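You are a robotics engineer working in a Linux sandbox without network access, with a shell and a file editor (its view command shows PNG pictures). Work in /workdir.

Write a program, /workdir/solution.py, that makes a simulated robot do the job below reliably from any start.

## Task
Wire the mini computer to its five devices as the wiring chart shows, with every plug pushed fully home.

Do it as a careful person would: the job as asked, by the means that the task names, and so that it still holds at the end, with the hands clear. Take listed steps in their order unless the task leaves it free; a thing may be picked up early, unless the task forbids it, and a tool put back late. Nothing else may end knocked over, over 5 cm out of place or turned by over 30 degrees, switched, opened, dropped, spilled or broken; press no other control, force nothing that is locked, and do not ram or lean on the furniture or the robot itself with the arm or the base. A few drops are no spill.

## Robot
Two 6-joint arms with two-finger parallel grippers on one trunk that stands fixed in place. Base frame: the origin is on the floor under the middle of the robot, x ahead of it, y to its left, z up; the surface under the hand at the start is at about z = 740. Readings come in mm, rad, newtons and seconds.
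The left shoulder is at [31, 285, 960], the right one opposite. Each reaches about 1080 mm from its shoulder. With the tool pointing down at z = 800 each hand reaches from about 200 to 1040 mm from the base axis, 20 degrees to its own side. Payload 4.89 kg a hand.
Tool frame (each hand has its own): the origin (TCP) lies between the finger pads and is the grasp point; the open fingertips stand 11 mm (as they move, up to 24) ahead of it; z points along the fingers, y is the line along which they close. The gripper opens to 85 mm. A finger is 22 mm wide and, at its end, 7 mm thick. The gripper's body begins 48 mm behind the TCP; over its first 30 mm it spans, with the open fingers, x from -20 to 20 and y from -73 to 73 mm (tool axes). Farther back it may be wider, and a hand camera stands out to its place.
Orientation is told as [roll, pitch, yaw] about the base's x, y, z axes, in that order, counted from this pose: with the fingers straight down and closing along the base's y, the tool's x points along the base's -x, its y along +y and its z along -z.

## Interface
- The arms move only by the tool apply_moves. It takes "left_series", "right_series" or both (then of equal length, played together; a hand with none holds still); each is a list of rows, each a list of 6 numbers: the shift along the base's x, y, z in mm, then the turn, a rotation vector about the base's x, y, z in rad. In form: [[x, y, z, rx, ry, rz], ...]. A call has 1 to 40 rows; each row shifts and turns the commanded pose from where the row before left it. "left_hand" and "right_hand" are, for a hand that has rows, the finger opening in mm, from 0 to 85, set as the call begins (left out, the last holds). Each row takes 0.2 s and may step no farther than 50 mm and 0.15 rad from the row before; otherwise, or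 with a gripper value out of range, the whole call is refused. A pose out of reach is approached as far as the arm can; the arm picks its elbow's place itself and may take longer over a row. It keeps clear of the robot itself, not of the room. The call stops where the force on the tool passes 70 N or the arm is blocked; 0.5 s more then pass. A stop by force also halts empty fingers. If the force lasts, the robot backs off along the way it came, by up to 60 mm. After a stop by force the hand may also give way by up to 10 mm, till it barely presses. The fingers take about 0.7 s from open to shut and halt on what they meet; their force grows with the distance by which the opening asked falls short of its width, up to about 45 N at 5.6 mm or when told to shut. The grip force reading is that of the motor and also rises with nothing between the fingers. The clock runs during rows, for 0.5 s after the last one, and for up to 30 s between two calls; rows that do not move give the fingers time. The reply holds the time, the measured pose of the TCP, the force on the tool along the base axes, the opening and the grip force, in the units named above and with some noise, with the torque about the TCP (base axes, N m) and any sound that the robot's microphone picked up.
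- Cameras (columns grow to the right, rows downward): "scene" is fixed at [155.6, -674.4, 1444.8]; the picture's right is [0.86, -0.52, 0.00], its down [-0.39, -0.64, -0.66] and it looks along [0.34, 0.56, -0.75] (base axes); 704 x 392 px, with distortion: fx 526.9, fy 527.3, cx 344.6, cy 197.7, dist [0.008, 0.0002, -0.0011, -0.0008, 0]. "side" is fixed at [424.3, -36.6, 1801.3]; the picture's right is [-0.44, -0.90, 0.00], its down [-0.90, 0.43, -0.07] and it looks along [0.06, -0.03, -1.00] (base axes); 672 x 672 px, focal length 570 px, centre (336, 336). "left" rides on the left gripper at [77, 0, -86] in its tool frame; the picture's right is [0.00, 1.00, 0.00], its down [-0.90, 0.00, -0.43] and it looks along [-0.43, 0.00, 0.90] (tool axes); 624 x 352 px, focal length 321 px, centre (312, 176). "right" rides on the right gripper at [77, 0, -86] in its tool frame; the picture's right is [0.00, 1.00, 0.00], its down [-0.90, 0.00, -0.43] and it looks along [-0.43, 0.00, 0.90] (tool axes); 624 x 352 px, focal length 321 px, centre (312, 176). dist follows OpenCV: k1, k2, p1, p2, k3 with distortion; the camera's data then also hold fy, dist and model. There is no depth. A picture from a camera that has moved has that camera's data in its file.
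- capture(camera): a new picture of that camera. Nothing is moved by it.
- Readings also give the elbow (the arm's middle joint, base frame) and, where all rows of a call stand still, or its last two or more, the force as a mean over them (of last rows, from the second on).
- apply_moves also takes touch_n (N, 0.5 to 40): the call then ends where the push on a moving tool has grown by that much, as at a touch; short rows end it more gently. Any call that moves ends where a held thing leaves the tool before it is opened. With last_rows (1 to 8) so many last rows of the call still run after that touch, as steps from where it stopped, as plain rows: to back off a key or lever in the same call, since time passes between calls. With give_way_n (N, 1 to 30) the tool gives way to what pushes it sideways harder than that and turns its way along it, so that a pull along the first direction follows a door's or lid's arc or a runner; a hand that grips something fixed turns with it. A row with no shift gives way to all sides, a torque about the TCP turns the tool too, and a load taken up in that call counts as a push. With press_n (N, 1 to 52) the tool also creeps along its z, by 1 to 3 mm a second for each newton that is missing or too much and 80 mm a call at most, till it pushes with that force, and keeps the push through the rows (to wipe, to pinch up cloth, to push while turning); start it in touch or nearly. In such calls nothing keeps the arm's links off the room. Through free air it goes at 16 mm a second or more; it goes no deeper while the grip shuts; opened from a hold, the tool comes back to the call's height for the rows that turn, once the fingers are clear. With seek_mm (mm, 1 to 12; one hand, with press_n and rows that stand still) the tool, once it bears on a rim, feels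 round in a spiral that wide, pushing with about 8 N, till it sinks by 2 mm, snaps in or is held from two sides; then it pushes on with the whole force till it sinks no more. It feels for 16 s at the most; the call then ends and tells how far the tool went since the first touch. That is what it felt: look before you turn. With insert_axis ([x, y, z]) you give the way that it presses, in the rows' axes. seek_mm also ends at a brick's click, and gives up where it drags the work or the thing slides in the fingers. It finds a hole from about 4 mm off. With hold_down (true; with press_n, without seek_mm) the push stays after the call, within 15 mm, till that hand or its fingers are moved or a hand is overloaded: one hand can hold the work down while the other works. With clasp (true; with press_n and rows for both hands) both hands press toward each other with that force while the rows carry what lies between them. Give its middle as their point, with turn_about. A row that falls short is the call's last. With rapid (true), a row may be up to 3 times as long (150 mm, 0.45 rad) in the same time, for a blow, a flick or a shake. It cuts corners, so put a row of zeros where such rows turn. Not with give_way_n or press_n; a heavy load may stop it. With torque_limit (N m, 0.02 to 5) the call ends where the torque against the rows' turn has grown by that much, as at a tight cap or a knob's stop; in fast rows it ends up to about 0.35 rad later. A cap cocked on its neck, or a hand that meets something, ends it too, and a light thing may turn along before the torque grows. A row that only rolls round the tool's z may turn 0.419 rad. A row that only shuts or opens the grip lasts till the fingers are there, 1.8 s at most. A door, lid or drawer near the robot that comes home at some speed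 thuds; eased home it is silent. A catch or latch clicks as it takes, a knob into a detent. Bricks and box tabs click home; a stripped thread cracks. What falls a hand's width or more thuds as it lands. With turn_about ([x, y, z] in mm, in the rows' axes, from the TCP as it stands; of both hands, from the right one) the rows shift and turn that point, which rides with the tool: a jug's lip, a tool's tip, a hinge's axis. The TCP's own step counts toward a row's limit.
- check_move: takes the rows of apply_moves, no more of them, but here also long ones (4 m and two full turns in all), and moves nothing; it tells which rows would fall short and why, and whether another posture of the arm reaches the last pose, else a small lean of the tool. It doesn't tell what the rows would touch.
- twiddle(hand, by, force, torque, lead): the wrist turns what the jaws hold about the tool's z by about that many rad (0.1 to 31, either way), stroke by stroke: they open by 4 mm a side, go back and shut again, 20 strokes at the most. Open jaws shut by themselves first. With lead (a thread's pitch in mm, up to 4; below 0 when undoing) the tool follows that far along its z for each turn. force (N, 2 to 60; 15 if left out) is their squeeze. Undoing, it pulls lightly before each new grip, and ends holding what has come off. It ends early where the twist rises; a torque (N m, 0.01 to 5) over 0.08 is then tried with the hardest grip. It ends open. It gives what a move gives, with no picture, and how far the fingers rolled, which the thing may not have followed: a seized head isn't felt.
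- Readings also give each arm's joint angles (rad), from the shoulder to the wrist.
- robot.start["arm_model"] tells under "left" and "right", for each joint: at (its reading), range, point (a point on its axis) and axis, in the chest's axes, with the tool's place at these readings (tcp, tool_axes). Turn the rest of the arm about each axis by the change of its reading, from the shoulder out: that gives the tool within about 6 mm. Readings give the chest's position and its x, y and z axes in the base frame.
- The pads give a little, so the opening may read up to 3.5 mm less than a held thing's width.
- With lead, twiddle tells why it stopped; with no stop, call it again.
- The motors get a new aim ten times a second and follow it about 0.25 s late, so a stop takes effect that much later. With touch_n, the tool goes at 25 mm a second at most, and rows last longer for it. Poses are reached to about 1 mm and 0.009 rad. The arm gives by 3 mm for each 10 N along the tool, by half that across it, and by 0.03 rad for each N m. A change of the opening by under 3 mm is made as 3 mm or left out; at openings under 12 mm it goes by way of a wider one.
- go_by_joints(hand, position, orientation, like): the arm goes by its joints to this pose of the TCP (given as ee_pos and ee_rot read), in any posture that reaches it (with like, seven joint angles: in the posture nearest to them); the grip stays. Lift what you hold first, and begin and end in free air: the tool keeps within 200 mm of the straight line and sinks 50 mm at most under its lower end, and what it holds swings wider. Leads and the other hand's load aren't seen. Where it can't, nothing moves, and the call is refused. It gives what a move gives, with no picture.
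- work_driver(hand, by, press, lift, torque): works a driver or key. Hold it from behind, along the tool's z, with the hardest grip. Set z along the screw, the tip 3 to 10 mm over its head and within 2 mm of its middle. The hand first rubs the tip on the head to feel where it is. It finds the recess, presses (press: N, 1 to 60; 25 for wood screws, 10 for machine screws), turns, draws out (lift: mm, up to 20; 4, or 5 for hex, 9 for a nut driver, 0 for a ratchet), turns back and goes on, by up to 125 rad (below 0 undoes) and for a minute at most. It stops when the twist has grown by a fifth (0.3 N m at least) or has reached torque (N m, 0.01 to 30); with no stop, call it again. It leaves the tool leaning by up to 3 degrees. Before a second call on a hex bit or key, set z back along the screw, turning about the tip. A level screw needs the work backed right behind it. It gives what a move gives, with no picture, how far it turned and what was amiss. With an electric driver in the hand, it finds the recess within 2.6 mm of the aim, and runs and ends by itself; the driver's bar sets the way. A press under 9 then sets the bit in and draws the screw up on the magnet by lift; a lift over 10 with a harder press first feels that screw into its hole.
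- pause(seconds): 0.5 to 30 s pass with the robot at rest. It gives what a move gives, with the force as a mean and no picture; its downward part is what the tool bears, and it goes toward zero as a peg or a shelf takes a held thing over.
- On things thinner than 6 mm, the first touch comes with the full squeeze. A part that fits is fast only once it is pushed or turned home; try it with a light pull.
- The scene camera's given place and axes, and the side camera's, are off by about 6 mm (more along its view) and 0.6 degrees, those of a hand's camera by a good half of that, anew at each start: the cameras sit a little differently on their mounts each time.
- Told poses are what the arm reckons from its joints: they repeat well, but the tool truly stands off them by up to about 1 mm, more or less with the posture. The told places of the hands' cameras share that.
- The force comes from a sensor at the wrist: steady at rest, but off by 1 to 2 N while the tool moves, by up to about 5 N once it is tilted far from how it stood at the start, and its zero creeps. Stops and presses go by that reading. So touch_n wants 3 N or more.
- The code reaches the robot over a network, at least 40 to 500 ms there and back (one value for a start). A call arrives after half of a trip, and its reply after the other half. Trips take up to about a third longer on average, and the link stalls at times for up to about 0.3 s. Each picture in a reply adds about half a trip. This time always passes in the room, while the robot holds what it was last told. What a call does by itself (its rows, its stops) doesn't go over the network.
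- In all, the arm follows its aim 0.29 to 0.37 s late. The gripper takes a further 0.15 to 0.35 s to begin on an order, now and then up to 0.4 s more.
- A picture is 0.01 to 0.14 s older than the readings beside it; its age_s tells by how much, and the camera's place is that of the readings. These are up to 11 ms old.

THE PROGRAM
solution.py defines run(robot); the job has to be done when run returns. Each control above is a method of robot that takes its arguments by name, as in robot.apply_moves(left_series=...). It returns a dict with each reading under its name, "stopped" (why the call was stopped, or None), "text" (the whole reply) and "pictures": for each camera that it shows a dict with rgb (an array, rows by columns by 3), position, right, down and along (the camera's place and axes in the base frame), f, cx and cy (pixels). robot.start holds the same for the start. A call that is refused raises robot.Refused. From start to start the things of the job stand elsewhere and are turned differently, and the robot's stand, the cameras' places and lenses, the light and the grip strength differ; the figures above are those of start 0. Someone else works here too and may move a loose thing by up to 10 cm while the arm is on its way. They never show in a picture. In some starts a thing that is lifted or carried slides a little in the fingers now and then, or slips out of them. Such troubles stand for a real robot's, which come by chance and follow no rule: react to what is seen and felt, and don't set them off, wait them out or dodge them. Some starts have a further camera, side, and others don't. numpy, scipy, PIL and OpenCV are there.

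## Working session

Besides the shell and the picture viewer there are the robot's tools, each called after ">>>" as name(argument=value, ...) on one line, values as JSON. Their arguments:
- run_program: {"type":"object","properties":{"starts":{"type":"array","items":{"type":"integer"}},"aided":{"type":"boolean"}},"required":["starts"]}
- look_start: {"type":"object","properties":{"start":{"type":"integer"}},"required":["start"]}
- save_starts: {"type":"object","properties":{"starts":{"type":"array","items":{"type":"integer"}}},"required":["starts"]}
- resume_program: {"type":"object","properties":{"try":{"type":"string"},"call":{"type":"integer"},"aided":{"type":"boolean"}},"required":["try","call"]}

Start 0 reads:
time: 0.0
left_ee_pos: [613.8, 165.4, 1107.1]
left_ee_rot: [0.0, -0.002, 0.0]
left_force: [0.0, 0.0, 0.0]
left_moment: [0.0, 0.0, 0.0]
left_opening: 85.2
left_finger_force: 0.0
left_joint angles: [0.209, 0.244, 0.0, 1.386, 1.632, 1.571, 0.209]
left_elbow: [159.0, 392.0, 1372.0]
right_ee_pos: [592.2, -407.8, 1053.3]
right_ee_rot: [0.0, 0.0, 0.0]
right_force: [0.0, 0.0, 0.0]
right_moment: [0.0, 0.0, 0.0]
right_opening: 85.2
right_finger_force: 0.1
right_joint angles: [-0.232, 0.079, 0.0, 1.719, 1.798, 1.571, -0.232]
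right_elbow: [94.3, -421.2, 1384.0]
chest position: [0.0, 0.1, 960.1]
chest axes: [[1.0, 0.0, 0.0], [0.0, 1.0, 0.0], [0.0, 0.0, 1.0]]
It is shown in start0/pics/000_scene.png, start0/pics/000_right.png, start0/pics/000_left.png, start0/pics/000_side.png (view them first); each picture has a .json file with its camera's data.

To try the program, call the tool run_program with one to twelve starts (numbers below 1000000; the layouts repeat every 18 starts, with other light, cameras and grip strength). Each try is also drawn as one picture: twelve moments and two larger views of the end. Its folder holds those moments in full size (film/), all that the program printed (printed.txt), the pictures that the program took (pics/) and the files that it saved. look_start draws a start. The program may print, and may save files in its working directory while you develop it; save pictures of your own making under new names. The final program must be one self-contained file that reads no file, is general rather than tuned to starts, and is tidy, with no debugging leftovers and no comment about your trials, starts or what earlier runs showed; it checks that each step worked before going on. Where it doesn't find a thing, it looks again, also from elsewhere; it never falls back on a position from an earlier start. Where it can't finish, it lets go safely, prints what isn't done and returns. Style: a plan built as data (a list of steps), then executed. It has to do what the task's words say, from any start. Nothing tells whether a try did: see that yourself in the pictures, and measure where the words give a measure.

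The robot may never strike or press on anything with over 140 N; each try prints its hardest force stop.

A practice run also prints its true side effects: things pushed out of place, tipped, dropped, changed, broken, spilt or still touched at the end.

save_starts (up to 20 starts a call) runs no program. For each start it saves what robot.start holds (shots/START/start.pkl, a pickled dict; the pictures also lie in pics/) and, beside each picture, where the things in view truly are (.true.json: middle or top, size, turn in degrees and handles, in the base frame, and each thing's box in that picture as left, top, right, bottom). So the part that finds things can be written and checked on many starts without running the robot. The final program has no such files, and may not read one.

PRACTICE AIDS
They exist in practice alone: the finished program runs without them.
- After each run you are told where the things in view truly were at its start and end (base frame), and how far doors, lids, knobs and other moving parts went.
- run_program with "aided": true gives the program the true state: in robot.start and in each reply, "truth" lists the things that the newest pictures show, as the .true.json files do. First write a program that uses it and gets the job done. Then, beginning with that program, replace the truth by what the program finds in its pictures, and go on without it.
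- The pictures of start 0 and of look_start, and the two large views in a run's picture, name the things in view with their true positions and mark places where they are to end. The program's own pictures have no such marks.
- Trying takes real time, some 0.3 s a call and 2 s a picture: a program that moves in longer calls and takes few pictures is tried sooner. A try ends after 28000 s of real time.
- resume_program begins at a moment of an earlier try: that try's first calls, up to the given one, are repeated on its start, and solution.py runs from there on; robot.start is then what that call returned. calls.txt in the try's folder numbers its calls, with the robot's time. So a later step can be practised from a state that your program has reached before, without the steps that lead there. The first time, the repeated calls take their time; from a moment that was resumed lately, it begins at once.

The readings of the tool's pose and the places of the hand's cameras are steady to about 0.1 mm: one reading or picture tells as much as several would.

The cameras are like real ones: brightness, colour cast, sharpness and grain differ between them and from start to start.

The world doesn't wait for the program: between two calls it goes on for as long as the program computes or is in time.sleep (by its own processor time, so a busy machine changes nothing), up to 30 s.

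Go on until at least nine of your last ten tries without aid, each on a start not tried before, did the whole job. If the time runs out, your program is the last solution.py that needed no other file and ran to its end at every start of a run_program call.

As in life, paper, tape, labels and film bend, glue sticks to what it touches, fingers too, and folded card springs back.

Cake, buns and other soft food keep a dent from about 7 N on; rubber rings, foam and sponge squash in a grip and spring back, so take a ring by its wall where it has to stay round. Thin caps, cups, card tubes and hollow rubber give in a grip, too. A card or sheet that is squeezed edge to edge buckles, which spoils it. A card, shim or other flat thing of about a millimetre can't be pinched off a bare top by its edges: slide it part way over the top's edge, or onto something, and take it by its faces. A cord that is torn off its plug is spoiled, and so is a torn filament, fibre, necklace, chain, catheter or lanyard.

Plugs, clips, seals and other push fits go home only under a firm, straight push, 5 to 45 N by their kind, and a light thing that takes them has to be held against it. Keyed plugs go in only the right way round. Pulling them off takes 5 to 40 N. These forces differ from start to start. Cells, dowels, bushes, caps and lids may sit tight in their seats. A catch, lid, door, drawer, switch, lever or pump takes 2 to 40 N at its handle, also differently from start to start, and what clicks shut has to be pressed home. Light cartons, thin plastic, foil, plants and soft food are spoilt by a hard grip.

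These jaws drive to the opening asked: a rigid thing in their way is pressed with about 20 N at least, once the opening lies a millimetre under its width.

```bash
cd /workdir; ls -laR . | head -50; for f in start0/pics/*.json; do echo $f; cat $f; echo; done; nproc; free -g; python3 -c "import sys, cv2, numpy, scipy; print(sys.version, cv2.__version__, numpy.__version__, scipy.__version__)"
```

```text
.:
total 16
drwxr-xr-x  4 agent agent 4096 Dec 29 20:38 .
drwxr-xr-x 22 root  root  4096 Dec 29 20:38 ..
drwxr-xr-x  2 agent agent 4096 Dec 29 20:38 pics
drwxr-xr-x  3 agent agent 4096 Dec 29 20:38 start0

./pics:
total 8
drwxr-xr-x 2 agent agent 4096 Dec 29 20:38 .
drwxr-xr-x 4 agent agent 4096 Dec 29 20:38 ..

./start0:
total 12
drwxr-xr-x 3 agent agent 4096 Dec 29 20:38 .
drwxr-xr-x 4 agent agent 4096 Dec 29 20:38 ..
drwxr-xr-x 2 agent agent 4096 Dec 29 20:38 pics

./start0/pics:
total 1752
drwxr-xr-x 2 agent agent   4096 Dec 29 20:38 .
drwxr-xr-x 3 agent agent   4096 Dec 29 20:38 ..
-rw-r--r-- 1 agent agent    193 Jan  1  1970 000_left.json
-rw-r--r-- 1 agent agent 290701 Jan  1  1970 000_left.png
-rw-r--r-- 1 agent agent    196 Jan  1  1970 000_right.json
-rw-r--r-- 1 agent agent 330645 Jan  1  1970 000_right.png
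-rw-r--r-- 1 agent agent    274 Jan  1  1970 000_scene.json
-rw-r--r-- 1 agent agent 429095 Jan  1  1970 000_scene.png
-rw-r--r-- 1 agent agent    195 Jan  1  1970 000_side.json
-rw-r--r-- 1 agent agent 716309 Jan  1  1970 000_side.png
start0/pics/000_left.json
{"position": [537.2, 165.6, 1192.0], "right": [-0.0003, 1.0, -0.0014], "down": [0.9024, 0.0009, 0.431], "along": [0.431, -0.0012, -0.9024], "f": 320.9, "cx": 312.0, "cy": 176.0, "age_s": 0.099}
start0/pics/000_right.json
{"position": [515.5, -407.8, 1139.9], "right": [-0.0001, 1.0, -0.0003], "down": [0.9029, 0.0002, 0.4298], "along": [0.4298, -0.0003, -0.9029], "f": 320.9, "cx": 312.0, "cy": 176.0, "age_s": 0.089}
start0/pics/000_scene.json
{"position": [155.6, -674.4, 1444.8], "right": [0.8556, -0.5176, 0.0], "down": [-0.389, -0.6431, -0.6597], "along": [0.3414, 0.5644, -0.7516], "f": 526.9, "cx": 344.6, "cy": 197.7, "fy": 527.3, "dist": [0.008, 0.0002, -0.0011, -0.0008, 0], "model": "radial", "age_s": 0.096}
start0/pics/000_side.json
{"position": [424.3, -36.6, 1801.3], "right": [-0.4353, -0.9003, 0.0], "down": [-0.8981, 0.4343, -0.0692], "along": [0.0623, -0.0301, -0.9976], "f": 570.0, "cx": 336.0, "cy": 336.0, "age_s": 0.1}
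2
               total        used        free      shared  buff/cache   available
Mem:               3           0           3           0           0           3
Swap:              0           0           0
3.13.15 (main, Aug  5 2026, 12:25:43) [GCC 15.3.0] 4.12.0 2.3.5 1.16.1
```

View /workdir/start0/pics/000_scene.png

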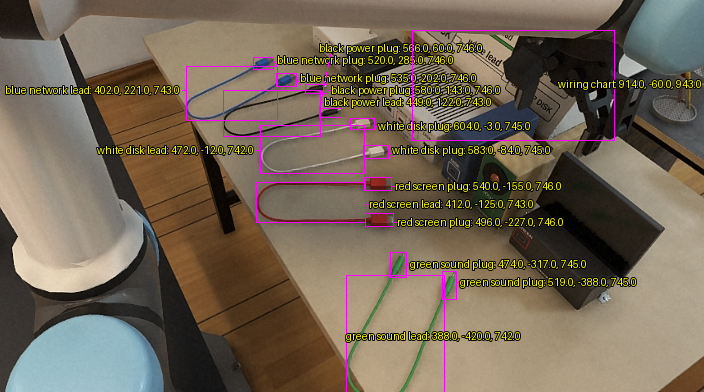

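View /workdir/start0/pics/000_side.png

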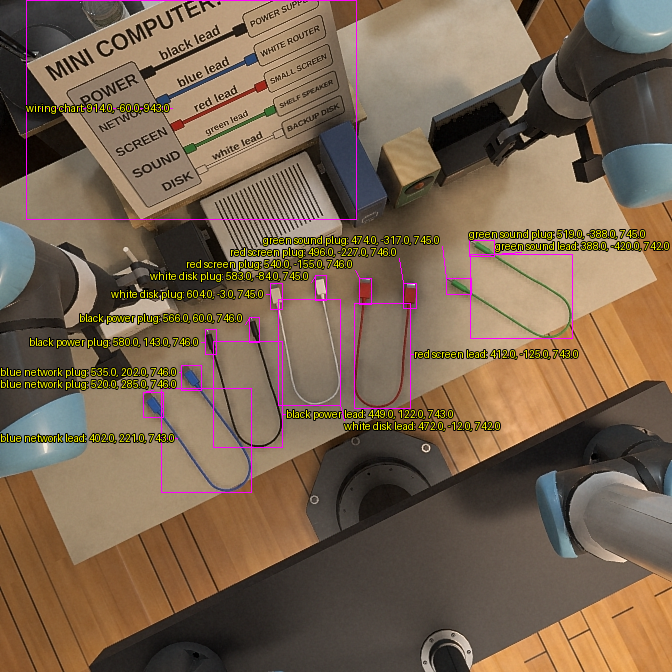

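View /workdir/start0/pics/000_left.png

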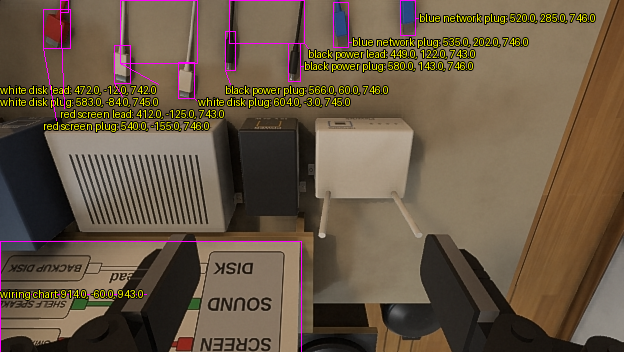

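View /workdir/start0/pics/000_right.png

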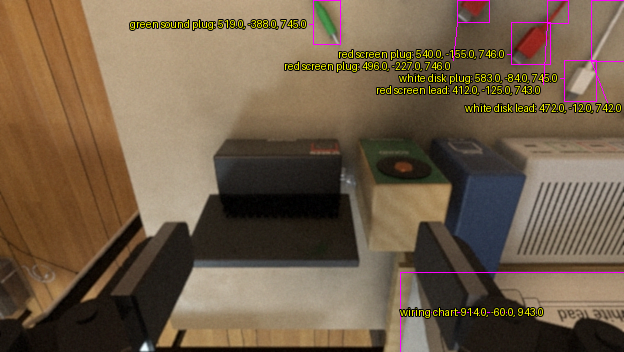

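>>> save_starts(starts=[0,1,2,3,4,5,6,7,8,9,10,11,12,13,14,15,16,17])

```text
shots/0: start.pkl, pics/000_scene.true.json, pics/000_right.true.json, pics/000_left.true.json, pics/000_side.true.json
shots/1: start.pkl, pics/000_scene.true.json, pics/000_right.true.json, pics/000_left.true.json, pics/000_side.true.json
shots/2: start.pkl, pics/000_scene.true.json, pics/000_right.true.json, pics/000_left.true.json, pics/000_side.true.json
shots/3: start.pkl, pics/000_scene.true.json, pics/000_right.true.json, pics/000_left.true.json, pics/000_side.true.json
shots/4: start.pkl, pics/000_scene.true.json, pics/000_right.true.json, pics/000_left.true.json, pics/000_side.true.json
shots/5: start.pkl, pics/000_scene.true.json, pics/000_right.true.json, pics/000_left.true.json, pics/000_side.true.json
shots/6: start.pkl, pics/000_scene.true.json, pics/000_right.true.json, pics/000_left.true.json, pics/000_side.true.json
shots/7: start.pkl, pics/000_scene.true.json, pics/000_right.true.json, pics/000_left.true.json, pics/000_side.true.json
shots/8: start.pkl, pics/000_scene.true.json, pics/000_right.true.json, pics/000_left.true.json, pics/000_side.true.json
shots/9: start.pkl, pics/000_scene.true.json, pics/000_right.true.json, pics/000_left.true.json, pics/000_side.true.json
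shots/10: start.pkl, pics/000_scene.true.json, pics/000_right.true.json, pics/000_left.true.json, pics/000_side.true.json
shots/11: start.pkl, pics/000_scene.true.json, pics/000_right.true.json, pics/000_left.true.json, pics/000_side.true.json
shots/12: start.pkl, pics/000_scene.true.json, pics/000_right.true.json, pics/000_left.true.json, pics/000_side.true.json
shots/13: start.pkl, pics/000_scene.true.json, pics/000_right.true.json, pics/000_left.true.json, pics/000_side.true.json
shots/14: start.pkl, pics/000_scene.true.json, pics/000_right.true.json, pics/000_left.true.json, pics/000_side.true.json
shots/15: start.pkl, pics/000_scene.true.json, pics/000_right.true.json, pics/000_left.true.json, pics/000_side.true.json
shots/16: start.pkl, pics/000_scene.true.json, pics/000_right.true.json, pics/000_left.true.json, pics/000_side.true.json
shots/17: start.pkl, pics/000_scene.true.json, pics/000_right.true.json, pics/000_left.true.json, pics/000_side.true.json
```

```bash
cd /workdir; ls -R shots/0; cat shots/0/pics/000_side.true.json; echo; python3 -c "
import pickle
d=pickle.load(open('shots/0/start.pkl','rb'))
for k,v in d.items():
    if k=='pictures':
        for c,p in v.items(): print(c,{a:(b if a!='rgb' else b.shape) for a,b in p.items()})
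    else: print(k,':',v)
"
```

```text
shots/0:
pics
start.pkl

shots/0/pics:
000_left.json
000_left.png
000_left.true.json
000_right.json
000_right.png
000_right.true.json
000_scene.json
000_scene.png
000_scene.true.json
000_side.json
000_side.png
000_side.true.json
{"time_s": 0.0, "things": [{"name": "blue network lead", "centre": [402.0, 221.0, 743.0], "corners": [[326.0, 240.0, 742.0], [334.0, 180.0, 742.0], [512.0, 198.0, 746.0], [497.0, 281.0, 746.0]], "top_z": 746.0, "box": [161, 388, 251, 492]}, {"name": "blue network plug", "centre": [520.0, 285.0, 746.0], "size": [15.0, 13.0, 51.0], "yaw": -80.0, "tilt": 90, "foot_top_z": [740.0, 753.0], "box": [143, 392, 163, 417]}, {"name": "blue network plug", "centre": [535.0, 202.0, 746.0], "size": [15.0, 13.0, 51.0], "yaw": -80.0, "tilt": 90, "foot_top_z": [740.0, 753.0], "box": [181, 365, 201, 390]}, {"name": "black power lead", "centre": [449.0, 122.0, 743.0], "corners": [[373.0, 102.0, 742.0], [545.0, 64.0, 746.0], [558.0, 147.0, 746.0], [380.0, 161.0, 742.0]], "top_z": 746.0, "box": [213, 341, 282, 447]}, {"name": "black power plug", "centre": [580.0, 143.0, 746.0], "size": [12.0, 12.0, 48.0], "yaw": -99.0, "tilt": 90, "foot_top_z": [740.0, 752.0], "box": [205, 329, 216, 354]}, {"name": "black power plug", "centre": [566.0, 60.0, 746.0], "size": [12.0, 12.0, 48.0], "yaw": -99.0, "tilt": 90, "foot_top_z": [740.0, 752.0], "box": [249, 317, 259, 342]}, {"name": "white disk lead", "centre": [472.0, -12.0, 742.0], "corners": [[391.0, -21.0, 742.0], [562.0, -79.0, 745.0], [583.0, 3.0, 745.0], [406.0, 34.0, 742.0]], "top_z": 745.0, "box": [278, 299, 340, 405]}, {"name": "white disk plug", "centre": [604.0, -3.0, 745.0], "size": [17.0, 11.0, 47.0], "yaw": -104.0, "tilt": 90, "foot_top_z": [740.0, 751.0], "box": [270, 283, 282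, 309]}, {"name": "white disk plug", "centre": [583.0, -84.0, 745.0], "size": [17.0, 11.0, 47.0], "yaw": -104.0, "tilt": 90, "foot_top_z": [740.0, 751.0], "box": [315, 275, 326, 300]}, {"name": "red screen lead", "centre": [412.0, -125.0, 743.0], "corners": [[333.0, -109.0, 742.0], [478.0, -215.0, 746.0], [522.0, -144.0, 746.0], [368.0, -59.0, 742.0]], "top_z": 746.0, "box": [354, 303, 410, 408]}, {"name": "red screen plug", "centre": [540.0, -155.0, 746.0], "size": [21.0, 12.0, 47.0], "yaw": -122.0, "tilt": 90, "foot_top_z": [740.0, 752.0], "box": [359, 278, 371, 304]}, {"name": "red screen plug", "centre": [496.0, -227.0, 746.0], "size": [21.0, 12.0, 47.0], "yaw": -122.0, "tilt": 90, "foot_top_z": [740.0, 752.0], "box": [403, 283, 416, 308]}, {"name": "green sound lead", "centre": [388.0, -420.0, 742.0], "corners": [[310.0, -436.0, 742.0], [345.0, -485.0, 742.0], [499.0, -400.0, 745.0], [454.0, -329.0, 745.0]], "top_z": 745.0, "box": [470, 254, 572, 338]}, {"name": "green sound plug", "centre": [474.0, -317.0, 745.0], "size": [11.0, 11.0, 52.0], "yaw": -58.0, "tilt": 90, "foot_top_z": [740.0, 751.0], "box": [446, 278, 471, 294]}, {"name": "green sound plug", "centre": [519.0, -388.0, 745.0], "size": [11.0, 11.0, 52.0], "yaw": -58.0, "tilt": 90, "foot_top_z": [740.0, 751.0], "box": [469, 240, 494, 256]}, {"name": "wiring chart", "centre": [914.0, -60.0, 943.0], "size": [420.0, 193.0, 265.0], "yaw": -90.0, "tilt": 0, "foot_top_z": [810.0, 1075.0], "box": [26, 0, 356, 219]}]}
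stopped : None
text : time: 0.0
left_ee_pos: [613.8, 165.4, 1107.1]
left_ee_rot: [0.0, -0.002, 0.0]
left_force: [0.0, 0.0, 0.0]
left_moment: [0.0, 0.0, 0.0]
left_opening: 85.2
left_finger_force: 0.0
left_joint angles: [0.209, 0.244, 0.0, 1.386, 1.632, 1.571, 0.209]
left_elbow: [159.0, 392.0, 1372.0]
right_ee_pos: [592.2, -407.8, 1053.3]
right_ee_rot: [0.0, 0.0, 0.0]
right_force: [0.0, 0.0, 0.0]
right_moment: [0.0, 0.0, 0.0]
right_opening: 85.2
right_finger_force: 0.1
right_joint angles: [-0.232, 0.079, 0.0, 1.719, 1.798, 1.571, -0.232]
right_elbow: [94.3, -421.2, 1384.0]
chest position: [0.0, 0.1, 960.1]
chest axes: [[1.0, 0.0, 0.0], [0.0, 1.0, 0.0], [0.0, 0.0, 1.0]]
time : 0.0
left_ee_pos : [613.8, 165.4, 1107.1]
left_ee_rot : [0.0, -0.002, 0.0]
left_force : [0.0, 0.0, 0.0]
left_moment : [0.0, 0.0, 0.0]
left_opening : 85.2
left_finger_force : 0.0
left_joint angles : [0.209, 0.244, 0.0, 1.386, 1.632, 1.571, 0.209]
left_elbow : [159.0, 392.0, 1372.0]
right_ee_pos : [592.2, -407.8, 1053.3]
right_ee_rot : [0.0, 0.0, 0.0]
right_force : [0.0, 0.0, 0.0]
right_moment : [0.0, 0.0, 0.0]
right_opening : 85.2
right_finger_force : 0.1
right_joint angles : [-0.232, 0.079, 0.0, 1.719, 1.798, 1.571, -0.232]
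right_elbow : [94.3, -421.2, 1384.0]
chest position : [0.0, 0.1, 960.1]
chest axes : [[1.0, 0.0, 0.0], [0.0, 1.0, 0.0], [0.0, 0.0, 1.0]]
scene {'position': array([ 155.6, -674.4, 1444.8]), 'right': array([ 0.8556, -0.5176,  0.    ]), 'down': array([-0.389 , -0.6431, -0.6597]), 'along': array([ 0.3414,  0.5644, -0.7516]), 'f': 526.9, 'cx': 344.6, 'cy': 197.7, 'fy': 527.3, 'dist': array([ 0.008 ,  0.0002, -0.0011, -0.0008,  0.    ]), 'model': 'radial', 'age_s': 0.096, 'rgb': (392, 704, 3)}
right {'position': array([ 515.5, -407.8, 1139.9]), 'right': array([-1.e-04,  1.e+00, -3.e-04]), 'down': array([9.029e-01, 2.000e-04, 4.298e-01]), 'along': array([ 4.298e-01, -3.000e-04, -9.029e-01]), 'f': 320.9, 'cx': 312.0, 'cy': 176.0, 'age_s': 0.089, 'rgb': (352, 624, 3)}
left {'position': array([ 537.2,  165.6, 1192. ]), 'right': array([-3.0e-04,  1.0e+00, -1.4e-03]), 'down': array([9.024e-01, 9.000e-04, 4.310e-01]), 'along': array([ 0.431 , -0.0012, -0.9024]), 'f': 320.9, 'cx': 312.0, 'cy': 176.0, 'age_s': 0.099, 'rgb': (352, 624, 3)}
side {'position': array([ 424.3,  -36.6, 1801.3]), 'right': array([-0.4353, -0.9003,  0.    ]), 'down': array([-0.8981,  0.4343, -0.0692]), 'along': array([ 0.0623, -0.0301, -0.9976]), 'f': 570.0, 'cx': 336.0, 'cy': 336.0, 'age_s': 0.1, 'rgb': (672, 672, 3)}
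arm_model : {'left': {'at': [0.20926, 0.24487, 0.0, 1.38544, 1.63153, 1.57045, 0.20961], 'range': [[-2.96706, 2.96706], [-1.65806, 1.95477], [0.0, 0.0], [0.03491, 2.86234], [-1.15192, 4.76475], [-2.96706, 2.96706], [-3.05433, 3.05433]], 'point': [[60.0, 420.0, 0.0], [31.3, 285.0, 0.0], [31.3, 285.0, 0.0], [159.4, 391.7, 412.3], [542.1, 310.4, 388.9], [515.7, 186.2, 388.9], [613.6, 165.4, 289.1]], 'axis': [[0.0, 0.0, -1.0], [0.2078, 0.9782, 0.0], [0.0, 0.0, 0.0], [0.2078, 0.9782, 0.0], [-0.2078, -0.9782, 0.0], [0.9782, -0.2078, 0.0011], [-0.001, 0.0006, 1.0]], 'slides': [False, False, False, False, False, False, False], 'tcp': [613.8, 165.3, 147.0], 'tool_axes': [[-1.0, -0.0002, -0.001], [-0.0002, 1.0, -0.0006], [0.001, -0.0006, -1.0]]}, 'right': {'at': [-0.23161, 0.07802, 0.0, 1.71985, 1.79786, 1.5708, -0.23161], 'range': [[-2.96706, 2.96706], [-1.65806, 1.95477], [0.0, 0.0], [0.03491, 2.86234], [-1.15192, 4.76475], [-2.96706, 2.96706], [-3.05433, 3.05433]], 'point': [[60.0, -420.0, 0.0], [91.7, -285.7, 0.0], [91.7, -285.7, 0.0], [93.9, -420.8, 423.7], [465.6, -508.5, 335.4], [494.8, -384.9, 335.4], [592.1, -407.8, 235.4]], 'axis': [[0.0, 0.0, 1.0], [0.2295, 0.9733, 0.0], [0.0, 0.0, 0.0], [0.2295, 0.9733, 0.0], [-0.2295, -0.9733, 0.0], [-0.9733, 0.2295, 0.0001], [-0.0001, 0.0001, -1.0]], 'slides': [False, False, False, False, False, False, False], 'tcp': [592.1, -407.8, 93.4], 'tool_axes': [[-1.0, 0.0, 0.0001], [0.0, 1.0, 0.0001], [-0.0001, 0.0001, -1.0]]}}
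```

```bash
cd /workdir; mkdir -p tmp; python3 -c "
import pickle, numpy as np, cv2
for s in range(18):
    d=pickle.load(open(f'shots/{s}/start.pkl','rb'))
    print(s, list(d['pictures']), d['left_ee_pos'], d['left_ee_rot'], d['right_ee_pos'], d['right_ee_rot'], d['chest position'], d['pictures']['scene']['position'], d['pictures']['left']['f'],d['pictures']['left']['rgb'].shape)
for g in range(3):
    ims=[]
    for s in range(g*6,g*6+6):
        d=pickle.load(open(f'shots/{s}/start.pkl','rb'))
        ims.append(d['pictures']['side']['rgb'] if 'side' in d['pictures'] else np.zeros((672,672,3),np.uint8))
    m=np.vstack([np.hstack(ims[:3]),np.hstack(ims[3:])])
    cv2.imwrite(f'tmp/side{g}.png',m[:,:,::-1])
"
```

```text
0 ['scene', 'right', 'left', 'side'] [613.8, 165.4, 1107.1] [0.0, -0.002, 0.0] [592.2, -407.8, 1053.3] [0.0, 0.0, 0.0] [0.0, 0.1, 960.1] [ 155.6 -674.4 1444.8] 320.9 (352, 624, 3)
1 ['scene', 'right', 'left', 'side'] [543.6, 137.1, 1066.2] [0.0, 0.0, 0.0] [623.8, -488.7, 1036.5] [-0.002, 0.0, 0.0] [-0.1, -0.2, 959.9] [  27.4 -903.5 1067. ] 320.9 (352, 624, 3)
2 ['scene', 'right', 'left', 'side'] [468.1, 369.5, 1038.5] [-0.003, -0.005, -0.002] [553.3, -87.8, 1097.5] [0.002, -0.002, 0.0] [-0.2, -0.0, 960.2] [ 112.1 -614.4 1371.9] 320.9 (352, 624, 3)
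3 ['scene', 'right', 'left', 'side'] [598.0, 258.9, 1068.3] [0.0, 0.0, 0.0] [518.1, -214.5, 1054.1] [0.0, 0.0, 0.0] [0.0, -0.0, 959.9] [ 252.8  796.6 1112.1] 320.9 (352, 624, 3)
4 ['scene', 'right', 'left', 'side'] [547.0, 122.8, 1042.6] [0.0, 0.0, 0.0] [628.8, -397.2, 1009.0] [0.0, 0.0, 0.0] [0.1, 0.1, 960.2] [ 272.4  760.5 1172.6] 320.9 (352, 624, 3)
5 ['scene', 'right', 'left', 'side'] [543.3, 275.3, 1102.4] [0.0, 0.0, 0.0] [513.5, -224.6, 1094.5] [0.0, 0.0, 0.0] [0.1, 0.0, 960.0] [ 290.6 -725.3 1506.4] 320.9 (352, 624, 3)
6 ['scene', 'right', 'left', 'side'] [531.6, 178.0, 1079.7] [0.0, 0.0, 0.0] [559.1, -279.2, 1112.9] [0.0, 0.002, 0.0] [0.0, 0.0, 960.0] [  70.6 -784.7 1080.4] 320.9 (352, 624, 3)
7 ['scene', 'right', 'left', 'side'] [542.0, 144.3, 1026.9] [0.0, 0.0, 0.002] [559.0, -407.4, 1088.2] [0.0, 0.0, 0.0] [0.0, -0.0, 959.9] [ 147.  -871.2 1179. ] 320.9 (352, 624, 3)
8 ['scene', 'right', 'left', 'side'] [571.9, 281.3, 1104.6] [-0.002, -0.002, 0.002] [559.9, -301.2, 1043.6] [0.002, 0.002, 0.0] [-0.1, 0.0, 959.9] [ 314.5  673.9 1465.2] 320.9 (352, 624, 3)
9 ['scene', 'right', 'left', 'side'] [503.6, 246.5, 1033.7] [0.0, 0.0, 0.0] [598.6, -316.1, 1102.5] [0.0, 0.0, 0.0] [0.1, -0.0, 959.9] [  67.6 -705.3 1366.6] 320.9 (352, 624, 3)
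10 ['scene', 'right', 'left', 'side'] [527.9, 187.8, 1034.1] [0.0, 0.0, 0.0] [629.3, -278.6, 1085.2] [0.0, 0.0, 0.0] [0.1, 0.0, 960.0] [ 219.3  808.3 1225.5] 320.9 (352, 624, 3)
11 ['scene', 'right', 'left', 'side'] [587.1, 354.8, 1107.3] [-0.002, 0.002, 0.007] [546.5, -122.9, 1093.2] [0.002, 0.0, 0.0] [0.0, 0.0, 960.0] [ 248.9 -677.5 1506.3] 320.9 (352, 624, 3)
12 ['scene', 'right', 'left', 'side'] [580.6, 338.1, 1067.2] [0.0, 0.0, 0.0] [644.4, -214.1, 1067.0] [0.0, 0.0, 0.0] [0.2, -0.1, 960.0] [  97.1 -722.  1254.8] 320.9 (352, 624, 3)
13 ['scene', 'right', 'left', 'side'] [528.9, 185.8, 1110.2] [0.0, 0.002, -0.002] [530.4, -181.7, 1083.8] [0.0, 0.0, 0.0] [-0.2, -0.2, 959.9] [ 324.3 -805.4 1063. ] 320.9 (352, 624, 3)
14 ['scene', 'right', 'left', 'side'] [698.2, 366.2, 1040.0] [0.0, -0.002, 0.0] [531.9, -175.6, 1110.5] [-0.002, -0.002, 0.0] [-0.0, -0.0, 960.0] [  -3.6 -653.4 1265.7] 320.9 (352, 624, 3)
15 ['scene', 'right', 'left', 'side'] [544.9, 344.8, 1061.1] [0.0, 0.0, 0.0] [595.8, -142.5, 1075.7] [0.0, 0.0, 0.0] [0.3, -0.1, 960.0] [ 224.4  847.4 1239.9] 320.9 (352, 624, 3)
16 ['scene', 'right', 'left', 'side'] [538.2, 155.0, 1021.3] [0.0, 0.0, 0.0] [526.4, -192.8, 1020.8] [0.0, 0.0, 0.0] [-0.0, 0.1, 960.2] [ 255.8 -860.2 1077.3] 320.9 (352, 624, 3)
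17 ['scene', 'right', 'left', 'side'] [619.4, 371.2, 1020.2] [0.0, -0.002, 0.002] [624.0, -160.1, 1012.6] [0.0, 0.0, 0.002] [0.1, -0.1, 960.0] [ 304.5 -644.8 1466.7] 320.9 (352, 624, 3)
```

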